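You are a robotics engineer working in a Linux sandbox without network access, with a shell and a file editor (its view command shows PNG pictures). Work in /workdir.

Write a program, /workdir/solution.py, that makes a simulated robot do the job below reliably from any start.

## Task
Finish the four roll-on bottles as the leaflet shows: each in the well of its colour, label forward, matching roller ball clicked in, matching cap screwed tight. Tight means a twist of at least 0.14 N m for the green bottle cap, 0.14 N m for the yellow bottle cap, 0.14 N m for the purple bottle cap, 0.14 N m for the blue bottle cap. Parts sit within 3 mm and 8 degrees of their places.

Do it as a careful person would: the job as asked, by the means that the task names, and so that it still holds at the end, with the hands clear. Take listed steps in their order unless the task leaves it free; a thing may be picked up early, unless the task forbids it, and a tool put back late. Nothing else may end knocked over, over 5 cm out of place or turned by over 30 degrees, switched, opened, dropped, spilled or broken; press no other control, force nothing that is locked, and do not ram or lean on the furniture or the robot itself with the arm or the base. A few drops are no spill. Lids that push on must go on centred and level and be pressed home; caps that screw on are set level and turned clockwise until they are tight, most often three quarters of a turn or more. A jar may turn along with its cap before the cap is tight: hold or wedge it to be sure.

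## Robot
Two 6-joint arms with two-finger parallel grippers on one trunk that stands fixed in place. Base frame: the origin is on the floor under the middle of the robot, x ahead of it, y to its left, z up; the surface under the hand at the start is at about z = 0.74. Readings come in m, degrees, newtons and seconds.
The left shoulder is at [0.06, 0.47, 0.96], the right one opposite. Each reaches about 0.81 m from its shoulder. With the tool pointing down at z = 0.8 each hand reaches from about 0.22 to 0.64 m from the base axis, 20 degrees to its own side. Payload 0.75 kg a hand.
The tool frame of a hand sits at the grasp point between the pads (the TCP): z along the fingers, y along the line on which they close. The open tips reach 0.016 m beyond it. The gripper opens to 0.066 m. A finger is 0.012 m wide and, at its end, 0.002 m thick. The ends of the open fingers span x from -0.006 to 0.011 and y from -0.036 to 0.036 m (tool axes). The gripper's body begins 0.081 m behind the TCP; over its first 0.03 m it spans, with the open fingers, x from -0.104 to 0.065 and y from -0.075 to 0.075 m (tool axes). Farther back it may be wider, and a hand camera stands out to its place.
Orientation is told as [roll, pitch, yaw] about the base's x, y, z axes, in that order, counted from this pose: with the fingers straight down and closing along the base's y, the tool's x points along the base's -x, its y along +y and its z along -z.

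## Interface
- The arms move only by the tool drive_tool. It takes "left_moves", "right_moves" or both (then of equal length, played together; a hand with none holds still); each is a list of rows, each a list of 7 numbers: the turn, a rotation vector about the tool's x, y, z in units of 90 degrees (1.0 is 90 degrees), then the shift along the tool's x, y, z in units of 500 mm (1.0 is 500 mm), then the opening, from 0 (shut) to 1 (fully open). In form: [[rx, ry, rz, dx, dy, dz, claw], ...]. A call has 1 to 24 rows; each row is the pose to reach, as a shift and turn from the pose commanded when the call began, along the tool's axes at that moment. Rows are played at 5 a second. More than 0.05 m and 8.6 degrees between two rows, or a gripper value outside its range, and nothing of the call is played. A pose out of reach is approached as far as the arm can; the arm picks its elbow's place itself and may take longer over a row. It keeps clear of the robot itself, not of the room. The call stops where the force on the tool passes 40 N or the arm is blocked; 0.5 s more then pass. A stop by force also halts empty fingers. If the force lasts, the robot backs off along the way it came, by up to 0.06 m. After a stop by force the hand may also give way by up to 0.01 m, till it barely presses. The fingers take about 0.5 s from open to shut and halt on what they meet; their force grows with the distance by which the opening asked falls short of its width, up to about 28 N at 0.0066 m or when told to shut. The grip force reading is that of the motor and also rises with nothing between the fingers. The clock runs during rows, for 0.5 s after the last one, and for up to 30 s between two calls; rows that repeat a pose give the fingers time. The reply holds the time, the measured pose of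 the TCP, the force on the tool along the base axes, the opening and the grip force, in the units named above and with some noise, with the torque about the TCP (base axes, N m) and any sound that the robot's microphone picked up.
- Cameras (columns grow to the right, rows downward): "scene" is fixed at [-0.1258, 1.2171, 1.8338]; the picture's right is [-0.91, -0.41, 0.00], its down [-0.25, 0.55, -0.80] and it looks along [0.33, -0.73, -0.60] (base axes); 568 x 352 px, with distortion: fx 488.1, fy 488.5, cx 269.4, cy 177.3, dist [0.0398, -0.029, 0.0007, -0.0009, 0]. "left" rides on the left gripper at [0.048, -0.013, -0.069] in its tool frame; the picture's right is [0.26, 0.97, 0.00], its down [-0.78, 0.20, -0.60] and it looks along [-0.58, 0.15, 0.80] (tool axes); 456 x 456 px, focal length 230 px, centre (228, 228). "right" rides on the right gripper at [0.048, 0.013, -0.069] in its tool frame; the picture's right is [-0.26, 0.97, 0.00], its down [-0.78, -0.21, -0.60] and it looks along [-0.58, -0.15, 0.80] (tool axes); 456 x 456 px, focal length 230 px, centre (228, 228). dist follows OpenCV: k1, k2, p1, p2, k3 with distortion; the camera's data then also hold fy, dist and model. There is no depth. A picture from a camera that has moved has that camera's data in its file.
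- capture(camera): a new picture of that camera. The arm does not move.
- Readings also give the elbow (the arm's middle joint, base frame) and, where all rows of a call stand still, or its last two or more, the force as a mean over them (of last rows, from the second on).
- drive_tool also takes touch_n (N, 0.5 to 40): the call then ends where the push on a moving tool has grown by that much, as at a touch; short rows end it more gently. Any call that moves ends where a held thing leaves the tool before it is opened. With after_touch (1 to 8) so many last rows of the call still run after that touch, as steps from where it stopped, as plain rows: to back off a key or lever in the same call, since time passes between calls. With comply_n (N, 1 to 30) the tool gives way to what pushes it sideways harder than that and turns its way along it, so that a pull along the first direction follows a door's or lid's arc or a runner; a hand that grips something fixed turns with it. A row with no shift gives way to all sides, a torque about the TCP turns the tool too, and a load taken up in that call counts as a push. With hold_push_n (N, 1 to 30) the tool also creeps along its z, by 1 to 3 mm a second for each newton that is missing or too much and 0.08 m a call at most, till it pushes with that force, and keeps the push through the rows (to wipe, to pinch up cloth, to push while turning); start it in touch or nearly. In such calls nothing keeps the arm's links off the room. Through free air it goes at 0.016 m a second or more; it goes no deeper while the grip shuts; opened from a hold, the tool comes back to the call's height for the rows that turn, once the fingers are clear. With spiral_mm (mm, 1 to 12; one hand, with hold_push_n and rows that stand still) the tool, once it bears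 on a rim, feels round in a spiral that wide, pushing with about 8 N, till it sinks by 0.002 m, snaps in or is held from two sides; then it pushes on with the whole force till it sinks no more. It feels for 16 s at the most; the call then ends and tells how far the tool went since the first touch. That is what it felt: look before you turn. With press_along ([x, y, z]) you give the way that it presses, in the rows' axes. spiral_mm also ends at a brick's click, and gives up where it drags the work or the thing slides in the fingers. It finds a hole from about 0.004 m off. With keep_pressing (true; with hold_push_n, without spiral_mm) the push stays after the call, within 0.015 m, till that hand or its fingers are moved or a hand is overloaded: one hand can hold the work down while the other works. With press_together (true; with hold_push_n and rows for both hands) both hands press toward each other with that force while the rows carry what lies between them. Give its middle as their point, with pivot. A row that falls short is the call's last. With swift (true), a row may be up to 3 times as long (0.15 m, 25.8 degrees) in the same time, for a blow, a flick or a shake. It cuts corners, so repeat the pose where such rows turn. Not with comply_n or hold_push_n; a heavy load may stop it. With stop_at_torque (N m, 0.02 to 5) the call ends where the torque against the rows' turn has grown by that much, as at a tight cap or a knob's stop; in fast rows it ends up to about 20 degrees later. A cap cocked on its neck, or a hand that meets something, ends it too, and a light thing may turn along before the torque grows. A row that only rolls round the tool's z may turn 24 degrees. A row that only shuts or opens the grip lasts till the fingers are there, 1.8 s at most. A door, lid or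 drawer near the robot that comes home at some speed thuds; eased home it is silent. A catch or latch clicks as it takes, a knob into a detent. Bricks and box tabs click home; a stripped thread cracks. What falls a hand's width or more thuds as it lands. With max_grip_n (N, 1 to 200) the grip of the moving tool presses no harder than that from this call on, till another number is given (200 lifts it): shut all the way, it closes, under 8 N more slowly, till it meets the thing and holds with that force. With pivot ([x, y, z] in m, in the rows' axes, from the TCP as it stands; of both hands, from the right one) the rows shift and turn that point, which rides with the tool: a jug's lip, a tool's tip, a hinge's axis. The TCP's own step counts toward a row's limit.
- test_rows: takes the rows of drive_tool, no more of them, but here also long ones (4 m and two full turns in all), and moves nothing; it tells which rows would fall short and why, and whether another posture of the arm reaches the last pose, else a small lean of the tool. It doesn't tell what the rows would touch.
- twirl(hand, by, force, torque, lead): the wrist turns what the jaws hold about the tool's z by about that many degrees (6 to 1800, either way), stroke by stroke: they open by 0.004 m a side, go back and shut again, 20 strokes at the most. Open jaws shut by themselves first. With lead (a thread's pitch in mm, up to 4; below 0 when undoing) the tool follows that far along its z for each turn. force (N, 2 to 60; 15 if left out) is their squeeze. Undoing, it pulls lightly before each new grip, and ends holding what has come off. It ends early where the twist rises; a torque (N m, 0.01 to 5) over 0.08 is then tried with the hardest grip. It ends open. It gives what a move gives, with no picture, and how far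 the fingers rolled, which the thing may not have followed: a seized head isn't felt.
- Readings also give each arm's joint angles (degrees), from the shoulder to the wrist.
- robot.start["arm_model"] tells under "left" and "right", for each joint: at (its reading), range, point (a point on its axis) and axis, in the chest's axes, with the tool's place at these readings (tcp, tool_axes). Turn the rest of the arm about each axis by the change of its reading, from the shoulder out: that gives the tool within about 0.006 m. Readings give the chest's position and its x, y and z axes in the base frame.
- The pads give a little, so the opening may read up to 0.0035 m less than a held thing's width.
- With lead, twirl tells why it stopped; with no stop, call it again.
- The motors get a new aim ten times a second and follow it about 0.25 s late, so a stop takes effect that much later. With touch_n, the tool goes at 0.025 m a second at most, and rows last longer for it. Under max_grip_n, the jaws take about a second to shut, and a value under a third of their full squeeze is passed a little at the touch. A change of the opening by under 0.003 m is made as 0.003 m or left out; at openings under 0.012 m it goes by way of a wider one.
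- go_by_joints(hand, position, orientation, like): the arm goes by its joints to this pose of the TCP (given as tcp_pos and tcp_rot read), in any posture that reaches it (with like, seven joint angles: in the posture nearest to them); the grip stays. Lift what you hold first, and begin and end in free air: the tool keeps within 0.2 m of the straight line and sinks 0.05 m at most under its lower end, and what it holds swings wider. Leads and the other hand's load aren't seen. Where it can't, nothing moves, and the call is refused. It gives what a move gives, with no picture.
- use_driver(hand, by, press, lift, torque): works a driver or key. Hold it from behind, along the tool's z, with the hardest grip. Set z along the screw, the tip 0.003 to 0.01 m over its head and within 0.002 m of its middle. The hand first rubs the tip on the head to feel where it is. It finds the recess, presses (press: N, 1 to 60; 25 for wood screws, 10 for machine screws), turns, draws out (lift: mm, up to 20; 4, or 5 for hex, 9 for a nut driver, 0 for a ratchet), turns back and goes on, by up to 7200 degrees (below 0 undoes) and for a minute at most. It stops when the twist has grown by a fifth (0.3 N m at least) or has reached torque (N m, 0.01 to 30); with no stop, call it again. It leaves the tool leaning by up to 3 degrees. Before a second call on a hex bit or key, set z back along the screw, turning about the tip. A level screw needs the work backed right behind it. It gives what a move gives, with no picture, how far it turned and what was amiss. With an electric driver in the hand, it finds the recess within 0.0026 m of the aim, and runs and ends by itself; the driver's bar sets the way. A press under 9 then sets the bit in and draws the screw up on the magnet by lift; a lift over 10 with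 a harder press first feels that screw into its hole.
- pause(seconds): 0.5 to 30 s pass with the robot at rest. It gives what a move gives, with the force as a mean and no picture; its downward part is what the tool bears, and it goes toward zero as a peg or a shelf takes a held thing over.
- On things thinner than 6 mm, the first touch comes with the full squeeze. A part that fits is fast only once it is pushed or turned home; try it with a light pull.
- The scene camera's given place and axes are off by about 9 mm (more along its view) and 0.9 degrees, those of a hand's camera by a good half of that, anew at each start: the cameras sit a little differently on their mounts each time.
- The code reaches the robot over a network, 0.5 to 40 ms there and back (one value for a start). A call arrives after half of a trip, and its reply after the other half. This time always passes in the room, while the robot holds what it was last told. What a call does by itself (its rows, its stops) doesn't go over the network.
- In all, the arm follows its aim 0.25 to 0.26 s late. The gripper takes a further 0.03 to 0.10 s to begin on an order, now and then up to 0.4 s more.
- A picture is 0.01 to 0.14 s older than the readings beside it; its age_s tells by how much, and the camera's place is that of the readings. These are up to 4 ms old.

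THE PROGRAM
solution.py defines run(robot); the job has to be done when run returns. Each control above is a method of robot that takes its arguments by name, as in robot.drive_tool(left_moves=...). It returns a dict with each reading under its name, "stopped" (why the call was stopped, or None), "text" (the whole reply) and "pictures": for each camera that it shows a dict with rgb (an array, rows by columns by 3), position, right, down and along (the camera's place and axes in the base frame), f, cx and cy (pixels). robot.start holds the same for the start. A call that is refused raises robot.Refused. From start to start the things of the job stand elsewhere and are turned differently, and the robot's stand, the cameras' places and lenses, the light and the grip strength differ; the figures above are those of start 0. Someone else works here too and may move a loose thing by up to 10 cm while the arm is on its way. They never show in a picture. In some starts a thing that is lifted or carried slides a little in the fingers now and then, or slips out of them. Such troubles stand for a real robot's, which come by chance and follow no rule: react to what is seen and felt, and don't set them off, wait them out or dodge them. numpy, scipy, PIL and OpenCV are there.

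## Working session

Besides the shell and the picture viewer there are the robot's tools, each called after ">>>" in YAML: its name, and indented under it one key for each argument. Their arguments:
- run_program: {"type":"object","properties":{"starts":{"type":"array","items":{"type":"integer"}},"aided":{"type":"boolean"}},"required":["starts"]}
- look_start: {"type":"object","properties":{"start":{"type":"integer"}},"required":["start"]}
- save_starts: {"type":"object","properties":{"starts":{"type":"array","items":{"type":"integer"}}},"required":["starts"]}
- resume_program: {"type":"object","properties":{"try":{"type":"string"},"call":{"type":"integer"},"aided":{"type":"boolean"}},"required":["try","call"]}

Start 0 reads:
time_s: 0.0
left_tcp_pos: [0.3098, 0.1712, 1.06]
left_tcp_rot: [0.7, 0.5, -0.1]
left_ft_force: [0.4, -0.6, -0.5]
left_wrist_torque: [-0.07, 0.03, 0.0]
left_gripper_width: 0.0659
left_grasp_force: 0.0
left_joint angles: [50.1, 6.4, 0.0, 82.1, 0.0, 92.4, 50.0]
left_elbow: [0.1192, 0.3991, 1.2521]
right_tcp_pos: [0.3391, -0.0953, 0.9819]
right_tcp_rot: [-0.7, 0.5, 0.3]
right_ft_force: [-0.5, -0.2, 0.1]
right_wrist_torque: [0.0, 0.0, 0.02]
right_gripper_width: 0.0659
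right_grasp_force: 0.1
right_joint angles: [53.3, 23.0, 0.0, 73.0, 0.0, 84.9, 53.0]
right_elbow: [0.1631, -0.3321, 1.2131]
chest position: [0.0002, -0.0001, 0.96]
chest axes: [[1.0, 0.0, 0.0], [0.0, 1.0, 0.0], [0.0, 0.0, 1.0]]
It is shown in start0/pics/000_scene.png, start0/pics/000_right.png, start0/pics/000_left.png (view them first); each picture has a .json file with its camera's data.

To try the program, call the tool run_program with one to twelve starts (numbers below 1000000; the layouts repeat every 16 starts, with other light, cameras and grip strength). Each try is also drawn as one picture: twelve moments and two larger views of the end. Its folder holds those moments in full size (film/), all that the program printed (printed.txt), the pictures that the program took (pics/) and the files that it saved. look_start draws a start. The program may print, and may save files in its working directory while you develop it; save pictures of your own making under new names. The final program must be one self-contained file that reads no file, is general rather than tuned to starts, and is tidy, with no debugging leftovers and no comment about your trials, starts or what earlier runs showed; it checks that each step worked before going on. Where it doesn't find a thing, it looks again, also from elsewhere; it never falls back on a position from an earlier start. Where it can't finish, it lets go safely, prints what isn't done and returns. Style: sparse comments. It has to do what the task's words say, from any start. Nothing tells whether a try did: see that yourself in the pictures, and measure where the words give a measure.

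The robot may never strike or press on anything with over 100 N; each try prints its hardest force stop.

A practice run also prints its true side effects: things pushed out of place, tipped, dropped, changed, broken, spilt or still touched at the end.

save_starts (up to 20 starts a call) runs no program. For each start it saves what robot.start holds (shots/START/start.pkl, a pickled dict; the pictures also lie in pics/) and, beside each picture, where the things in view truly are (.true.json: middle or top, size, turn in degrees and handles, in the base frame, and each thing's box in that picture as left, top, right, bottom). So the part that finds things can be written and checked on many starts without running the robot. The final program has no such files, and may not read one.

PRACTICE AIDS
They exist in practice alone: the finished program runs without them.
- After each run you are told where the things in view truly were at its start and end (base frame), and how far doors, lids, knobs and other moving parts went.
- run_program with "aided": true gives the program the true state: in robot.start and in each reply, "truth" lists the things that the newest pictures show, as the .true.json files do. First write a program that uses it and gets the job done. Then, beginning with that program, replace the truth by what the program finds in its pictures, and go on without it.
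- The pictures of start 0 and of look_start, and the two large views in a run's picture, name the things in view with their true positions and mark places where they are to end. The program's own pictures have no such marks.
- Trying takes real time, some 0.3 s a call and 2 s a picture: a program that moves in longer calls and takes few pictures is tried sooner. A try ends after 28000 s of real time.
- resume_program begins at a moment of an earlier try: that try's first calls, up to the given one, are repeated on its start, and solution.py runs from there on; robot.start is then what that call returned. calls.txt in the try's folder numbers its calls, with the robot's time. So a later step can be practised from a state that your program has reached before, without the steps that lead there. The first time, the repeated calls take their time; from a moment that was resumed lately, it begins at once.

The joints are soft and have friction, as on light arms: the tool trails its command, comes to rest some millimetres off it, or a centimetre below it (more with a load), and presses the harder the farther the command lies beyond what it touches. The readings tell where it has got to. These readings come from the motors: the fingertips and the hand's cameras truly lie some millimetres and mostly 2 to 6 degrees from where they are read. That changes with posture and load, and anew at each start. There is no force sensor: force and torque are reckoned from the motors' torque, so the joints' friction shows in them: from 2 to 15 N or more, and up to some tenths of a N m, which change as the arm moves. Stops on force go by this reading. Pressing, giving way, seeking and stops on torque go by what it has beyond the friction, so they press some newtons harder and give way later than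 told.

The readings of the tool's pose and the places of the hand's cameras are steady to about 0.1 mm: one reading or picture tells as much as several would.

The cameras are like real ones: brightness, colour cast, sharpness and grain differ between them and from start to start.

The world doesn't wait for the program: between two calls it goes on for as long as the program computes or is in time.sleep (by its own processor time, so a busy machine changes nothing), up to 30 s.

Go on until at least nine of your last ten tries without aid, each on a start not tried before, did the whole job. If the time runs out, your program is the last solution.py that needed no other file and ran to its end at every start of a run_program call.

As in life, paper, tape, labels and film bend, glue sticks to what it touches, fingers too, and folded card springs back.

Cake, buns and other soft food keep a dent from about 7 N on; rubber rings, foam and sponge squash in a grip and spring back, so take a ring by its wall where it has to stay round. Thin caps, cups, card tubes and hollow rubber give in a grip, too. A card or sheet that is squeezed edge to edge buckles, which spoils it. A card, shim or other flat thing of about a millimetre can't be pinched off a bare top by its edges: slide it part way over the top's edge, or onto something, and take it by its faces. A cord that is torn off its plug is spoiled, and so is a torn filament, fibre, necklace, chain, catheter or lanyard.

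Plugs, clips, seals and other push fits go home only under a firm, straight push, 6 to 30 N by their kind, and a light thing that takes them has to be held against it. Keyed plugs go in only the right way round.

```bash
cd /workdir; ls -laR . | head -50; for f in start0/pics/*.json; do echo $f; cat $f; echo; done; nproc; free -g; python3 -c "import cv2, scipy, numpy; print(cv2.__version__, scipy.__version__, numpy.__version__)"; pip list 2>/dev/null
```

```text
.:
total 16
drwxr-xr-x  4 agent agent 4096 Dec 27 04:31 .
drwxr-xr-x 22 root  root  4096 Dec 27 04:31 ..
drwxr-xr-x  2 agent agent 4096 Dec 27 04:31 pics
drwxr-xr-x  3 agent agent 4096 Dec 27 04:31 start0

./pics:
total 8
drwxr-xr-x 2 agent agent 4096 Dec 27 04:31 .
drwxr-xr-x 4 agent agent 4096 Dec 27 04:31 ..

./start0:
total 12
drwxr-xr-x 3 agent agent 4096 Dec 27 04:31 .
drwxr-xr-x 4 agent agent 4096 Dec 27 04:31 ..
drwxr-xr-x 2 agent agent 4096 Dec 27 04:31 pics

./start0/pics:
total 956
drwxr-xr-x 2 agent agent   4096 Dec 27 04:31 .
drwxr-xr-x 3 agent agent   4096 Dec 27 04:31 ..
-rw-r--r-- 1 agent agent    196 Jan  1  1970 000_left.json
-rw-r--r-- 1 agent agent 336970 Jan  1  1970 000_left.png
-rw-r--r-- 1 agent agent    200 Jan  1  1970 000_right.json
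-rw-r--r-- 1 agent agent 317151 Jan  1  1970 000_right.png
-rw-r--r-- 1 agent agent    277 Jan  1  1970 000_scene.json
-rw-r--r-- 1 agent agent 295267 Jan  1  1970 000_scene.png
start0/pics/000_left.json
{"position": [0.262, 0.1584, 1.1295], "right": [-0.2531, 0.9673, 0.0149], "down": [0.7826, 0.1957, 0.591], "along": [0.5688, 0.1612, -0.8065], "f": 230.4, "cx": 228.0, "cy": 228.0, "age_s": 0.033}
start0/pics/000_right.json
{"position": [0.2926, -0.0816, 1.0512], "right": [0.2515, 0.9677, -0.0142], "down": [0.7828, -0.1948, 0.591], "along": [0.5691, -0.1598, -0.8066], "f": 230.4, "cx": 228.0, "cy": 228.0, "age_s": 0.035}
start0/pics/000_scene.json
{"position": [-0.1258, 1.2171, 1.8338], "right": [-0.9106, -0.4133, 0.0], "down": [-0.248, 0.5465, -0.7999], "along": [0.3306, -0.7284, -0.6001], "f": 488.1, "cx": 269.4, "cy": 177.3, "fy": 488.5, "dist": [0.0398, -0.029, 0.0007, -0.0009, 0], "model": "radial", "age_s": 0.051}
2
               total        used        free      shared  buff/cache   available
Mem:               3           0           3           0           0           3
Swap:              0           0           0
4.12.0 1.16.1 2.3.5
```

View /workdir/start0/pics/000_scene.png

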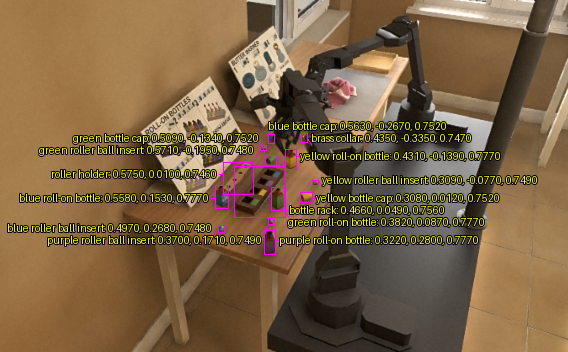

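View /workdir/start0/pics/000_right.png

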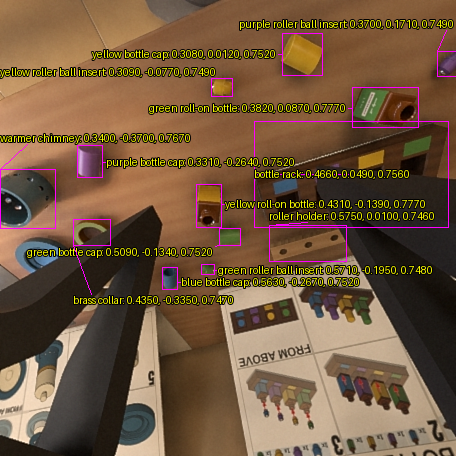

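View /workdir/start0/pics/000_left.png

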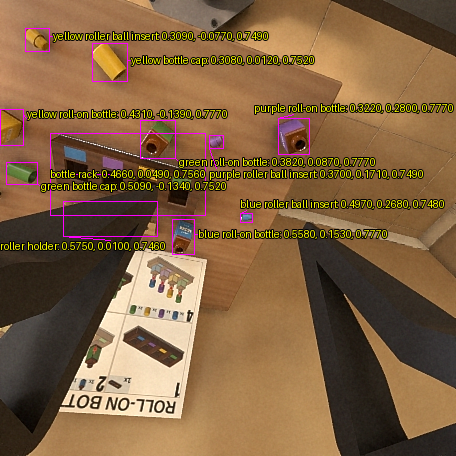

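>>> save_starts:
  starts: [0,1,2,3,4,5,6,7,8,9,10,11,12,13,14,15]

```text
shots/0: start.pkl, pics/000_scene.true.json, pics/000_right.true.json, pics/000_left.true.json
shots/1: start.pkl, pics/000_scene.true.json, pics/000_right.true.json, pics/000_left.true.json
shots/2: start.pkl, pics/000_scene.true.json, pics/000_right.true.json, pics/000_left.true.json
shots/3: start.pkl, pics/000_scene.true.json, pics/000_right.true.json, pics/000_left.true.json
shots/4: start.pkl, pics/000_scene.true.json, pics/000_right.true.json, pics/000_left.true.json
shots/5: start.pkl, pics/000_scene.true.json, pics/000_right.true.json, pics/000_left.true.json
shots/6: start.pkl, pics/000_scene.true.json, pics/000_right.true.json, pics/000_left.true.json
shots/7: start.pkl, pics/000_scene.true.json, pics/000_right.true.json, pics/000_left.true.json
shots/8: start.pkl, pics/000_scene.true.json, pics/000_right.true.json, pics/000_left.true.json
shots/9: start.pkl, pics/000_scene.true.json, pics/000_right.true.json, pics/000_left.true.json
shots/10: start.pkl, pics/000_scene.true.json, pics/000_right.true.json, pics/000_left.true.json
shots/11: start.pkl, pics/000_scene.true.json, pics/000_right.true.json, pics/000_left.true.json
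shots/12: start.pkl, pics/000_scene.true.json, pics/000_right.true.json, pics/000_left.true.json
shots/13: start.pkl, pics/000_scene.true.json, pics/000_right.true.json, pics/000_left.true.json
shots/14: start.pkl, pics/000_scene.true.json, pics/000_right.true.json, pics/000_left.true.json
shots/15: start.pkl, pics/000_scene.true.json, pics/000_right.true.json, pics/000_left.true.json
```

>>> look_start:
  start: 1

```text
time_s: 0.0
left_tcp_pos: [0.3329, 0.1168, 1.0472]
left_tcp_rot: [0.7, 0.5, -0.2]
left_ft_force: [0.7, 0.5, 0.6]
left_wrist_torque: [0.03, -0.02, 0.03]
left_gripper_width: 0.066
left_grasp_force: 0.0
left_joint angles: [52.3, 18.2, 0.0, 67.9, 0.0, 94.8, 52.0]
left_elbow: [0.1521, 0.351, 1.2259]
right_tcp_pos: [0.3392, -0.2432, 1.014]
right_tcp_rot: [-0.4, 0.5, 0.2]
right_ft_force: [-0.2, 0.8, -0.1]
right_wrist_torque: [-0.01, 0.02, -0.02]
right_gripper_width: 0.066
right_grasp_force: 0.1
right_joint angles: [39.1, 1.1, 0.0, 97.6, 0.1, 82.0, 38.9]
right_elbow: [0.1111, -0.429, 1.2589]
chest position: [-0.0001, -0.0, 0.9601]
chest axes: [[1.0, 0.0, 0.0], [0.0, 1.0, 0.0], [0.0, 0.0, 1.0]]
pictures: runs/002_start1/pics/000_scene.png, runs/002_start1/pics/000_right.png, runs/002_start1/pics/000_left.png
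```

```bash
cd /workdir; ls -R shots/0 runs; cat shots/0/pics/000_scene.true.json; echo; python3 -c "
import pickle
s=pickle.load(open('shots/0/start.pkl','rb'))
for k,v in s.items():
    if k=='pictures':
        for c,p in v.items():
            print(c,{a:(b if a!='rgb' else b.shape) for a,b in p.items()})
    else: print(k,repr(v))
"
```

```text
runs:
002_start1

runs/002_start1:
pics

runs/002_start1/pics:
000_left.json
000_left.png
000_right.json
000_right.png
000_scene.json
000_scene.png

shots/0:
pics
start.pkl

shots/0/pics:
000_left.json
000_left.png
000_left.true.json
000_right.json
000_right.png
000_right.true.json
000_scene.json
000_scene.png
000_scene.true.json
{"time_s": 0.0, "things": [{"name": "bottle rack", "centre": [0.466, 0.049, 0.756], "size": [0.236, 0.076, 0.032], "yaw": -91.0, "tilt": 0, "foot_top_z": [0.74, 0.772], "box": [234, 166, 285, 217]}, {"name": "green roll-on bottle", "centre": [0.382, 0.087, 0.777], "size": [0.03, 0.03, 0.074], "yaw": -26.0, "tilt": 0, "foot_top_z": [0.74, 0.814], "box": [271, 187, 284, 210]}, {"name": "yellow roll-on bottle", "centre": [0.431, -0.139, 0.777], "size": [0.03, 0.03, 0.074], "yaw": 155.0, "tilt": 0, "foot_top_z": [0.74, 0.814], "box": [285, 149, 296, 169]}, {"name": "purple roll-on bottle", "centre": [0.322, 0.28, 0.777], "size": [0.03, 0.03, 0.074], "yaw": 37.0, "tilt": 0, "foot_top_z": [0.74, 0.814], "box": [264, 230, 275, 254]}, {"name": "blue roll-on bottle", "centre": [0.558, 0.153, 0.777], "size": [0.03, 0.03, 0.074], "yaw": -100.0, "tilt": 0, "foot_top_z": [0.74, 0.814], "box": [215, 185, 228, 208]}, {"name": "green roller ball insert", "centre": [0.571, -0.195, 0.748], "size": [0.018, 0.018, 0.023], "yaw": -18.0, "tilt": 95, "foot_top_z": [0.737, 0.76], "box": [260, 145, 266, 150]}, {"name": "green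 bottle cap", "centre": [0.509, -0.134, 0.752], "size": [0.025, 0.025, 0.033], "yaw": 77.0, "tilt": 90, "foot_top_z": [0.74, 0.765], "box": [265, 155, 276, 165]}, {"name": "yellow roller ball insert", "centre": [0.309, -0.077, 0.749], "size": [0.018, 0.018, 0.023], "yaw": -117.0, "tilt": 95, "foot_top_z": [0.739, 0.758], "box": [312, 180, 318, 185]}, {"name": "yellow bottle cap", "centre": [0.308, 0.012, 0.752], "size": [0.025, 0.025, 0.033], "yaw": 50.0, "tilt": 90, "foot_top_z": [0.74, 0.765], "box": [300, 192, 312, 202]}, {"name": "purple roller ball insert", "centre": [0.37, 0.171, 0.749], "size": [0.018, 0.018, 0.023], "yaw": -48.0, "tilt": 95, "foot_top_z": [0.739, 0.758], "box": [268, 218, 274, 224]}, {"name": "purple bottle cap", "centre": [0.331, -0.264, 0.752], "size": [0.025, 0.025, 0.033], "yaw": -41.0, "tilt": 90, "foot_top_z": [0.74, 0.765]}, {"name": "blue roller ball insert", "centre": [0.497, 0.268, 0.748], "size": [0.018, 0.018, 0.023], "yaw": -138.0, "tilt": 95, "foot_top_z": [0.737, 0.76], "box": [218, 225, 224, 232]}, {"name": "blue bottle cap", "centre": [0.563, -0.267, 0.752], "size": [0.025, 0.025, 0.033], "yaw": 157.0, "tilt": 90, "foot_top_z": [0.74, 0.765], "box": [268, 134, 274, 143]}, {"name": "roller holder", "centre": [0.575, 0.01, 0.746], "size": [0.172, 0.032, 0.012], "yaw": -90.0, "tilt": 0, "foot_top_z": [0.74, 0.752], "box": [223, 162, 253, 194]}, {"name": "brass collar", "centre": [0.435, -0.335, 0.747], "size": [0.058, 0.058, 0.015], "yaw": -90.0, "tilt": 0, "foot_top_z": [0.74, 0.755], "box": [301, 133, 307, 142]}, {"name": "warmer chimney", "centre": [0.34, -0.37, 0.767], "size": [0.058, 0.058, 0.055], "yaw": -90.0, "tilt": 0, "foot_top_z": [0.74, 0.795]}]}
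stopped None
text 'time_s: 0.0\nleft_tcp_pos: [0.3098, 0.1712, 1.06]\nleft_tcp_rot: [0.7, 0.5, -0.1]\nleft_ft_force: [0.4, -0.6, -0.5]\nleft_wrist_torque: [-0.07, 0.03, 0.0]\nleft_gripper_width: 0.0659\nleft_grasp_force: 0.0\nleft_joint angles: [50.1, 6.4, 0.0, 82.1, 0.0, 92.4, 50.0]\nleft_elbow: [0.1192, 0.3991, 1.2521]\nright_tcp_pos: [0.3391, -0.0953, 0.9819]\nright_tcp_rot: [-0.7, 0.5, 0.3]\nright_ft_force: [-0.5, -0.2, 0.1]\nright_wrist_torque: [0.0, 0.0, 0.02]\nright_gripper_width: 0.0659\nright_grasp_force: 0.1\nright_joint angles: [53.3, 23.0, 0.0, 73.0, 0.0, 84.9, 53.0]\nright_elbow: [0.1631, -0.3321, 1.2131]\nchest position: [0.0002, -0.0001, 0.96]\nchest axes: [[1.0, 0.0, 0.0], [0.0, 1.0, 0.0], [0.0, 0.0, 1.0]]'
time_s 0.0
left_tcp_pos [0.3098, 0.1712, 1.06]
left_tcp_rot [0.7, 0.5, -0.1]
left_ft_force [0.4, -0.6, -0.5]
left_wrist_torque [-0.07, 0.03, 0.0]
left_gripper_width 0.0659
left_grasp_force 0.0
left_joint angles [50.1, 6.4, 0.0, 82.1, 0.0, 92.4, 50.0]
left_elbow [0.1192, 0.3991, 1.2521]
right_tcp_pos [0.3391, -0.0953, 0.9819]
right_tcp_rot [-0.7, 0.5, 0.3]
right_ft_force [-0.5, -0.2, 0.1]
right_wrist_torque [0.0, 0.0, 0.02]
right_gripper_width 0.0659
right_grasp_force 0.1
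right_joint angles [53.3, 23.0, 0.0, 73.0, 0.0, 84.9, 53.0]
right_elbow [0.1631, -0.3321, 1.2131]
chest position [0.0002, -0.0001, 0.96]
chest axes [[1.0, 0.0, 0.0], [0.0, 1.0, 0.0], [0.0, 0.0, 1.0]]
scene {'position': array([-0.1258,  1.2171,  1.8338]), 'right': array([-0.9106, -0.4133,  0.    ]), 'down': array([-0.248 ,  0.5465, -0.7999]), 'along': array([ 0.3306, -0.7284, -0.6001]), 'f': 488.1, 'cx': 269.4, 'cy': 177.3, 'fy': 488.5, 'dist': array([ 0.0398, -0.029 ,  0.0007, -0.0009,  0.    ]), 'model': 'radial', 'age_s': 0.051, 'rgb': (352, 568, 3)}
right {'position': array([ 0.2926, -0.0816,  1.0512]), 'right': array([ 0.2515,  0.9677, -0.0142]), 'down': array([ 0.7828, -0.1948,  0.591 ]), 'along': array([ 0.5691, -0.1598, -0.8066]), 'f': 230.4, 'cx': 228.0, 'cy': 228.0, 'age_s': 0.035, 'rgb': (456, 456, 3)}
left {'position': array([0.262 , 0.1584, 1.1295]), 'right': array([-0.2531,  0.9673,  0.0149]), 'down': array([0.7826, 0.1957, 0.591 ]), 'along': array([ 0.5688,  0.1612, -0.8065]), 'f': 230.4, 'cx': 228.0, 'cy': 228.0, 'age_s': 0.033, 'rgb': (456, 456, 3)}
arm_model {'left': {'at': [50.14, 6.38, 0.01, 82.07, -0.03, 92.44, 49.95], 'range': [[-175.0, 175.0], [-104.0, 70.0], [0.0, 0.0], [2.0, 178.0], [-175.0, 175.0], [-105.0, 126.0], [-175.0, 175.0]], 'point': [[0.06, 0.47, -0.048], [0.06, 0.47, 0.0], [0.06, 0.47, 0.0], [0.1193, 0.399, 0.2915], [0.2474, 0.2455, 0.2969], [0.3115, 0.1688, 0.2996], [0.3105, 0.1701, 0.1949]], 'axis': [[0.0, 0.0, -1.0], [0.7676, 0.641, 0.0], [0.0, 0.0, 0.0], [0.7676, 0.641, 0.0], [-0.6407, 0.7673, -0.027], [0.7676, 0.641, 0.0005], [0.0096, -0.0122, 0.9999]], 'slides': [False, False, False, False, False, False, False], 'tcp': [0.3097, 0.1712, 0.0999], 'tool_axes': [[-1.0, 0.0023, 0.0089], [0.0025, 0.9999, 0.0122], [-0.0088, 0.0122, -0.9999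]]}, 'right': {'at': [53.3, 22.98, 0.0, 73.01, 0.0, 84.91, 52.99], 'range': [[-175.0, 175.0], [-104.0, 70.0], [0.0, 0.0], [2.0, 178.0], [-175.0, 175.0], [-105.0, 126.0], [-175.0, 175.0]], 'point': [[0.06, -0.47, -0.0481], [0.06, -0.47, 0.0], [0.06, -0.47, 0.0], [0.1627, -0.3321, 0.253], [0.2816, -0.1727, 0.2321], [0.341, -0.0929, 0.2217], [0.34, -0.0942, 0.1169]], 'axis': [[0.0, 0.0, 1.0], [-0.8018, 0.5976, 0.0], [0.0, 0.0, 0.0], [-0.8018, 0.5976, 0.0], [0.5943, 0.7974, -0.1044], [-0.8018, 0.5976, 0.0], [-0.0094, -0.0125, -0.9999]], 'slides': [False, False, False, False, False, False, False], 'tcp': [0.3392, -0.0954, 0.0219], 'tool_axes': [[-1.0, -0.0047, 0.0087], [-0.0048, 0.9999, -0.0125], [-0.0086, -0.0125, -0.9999]]}}
```

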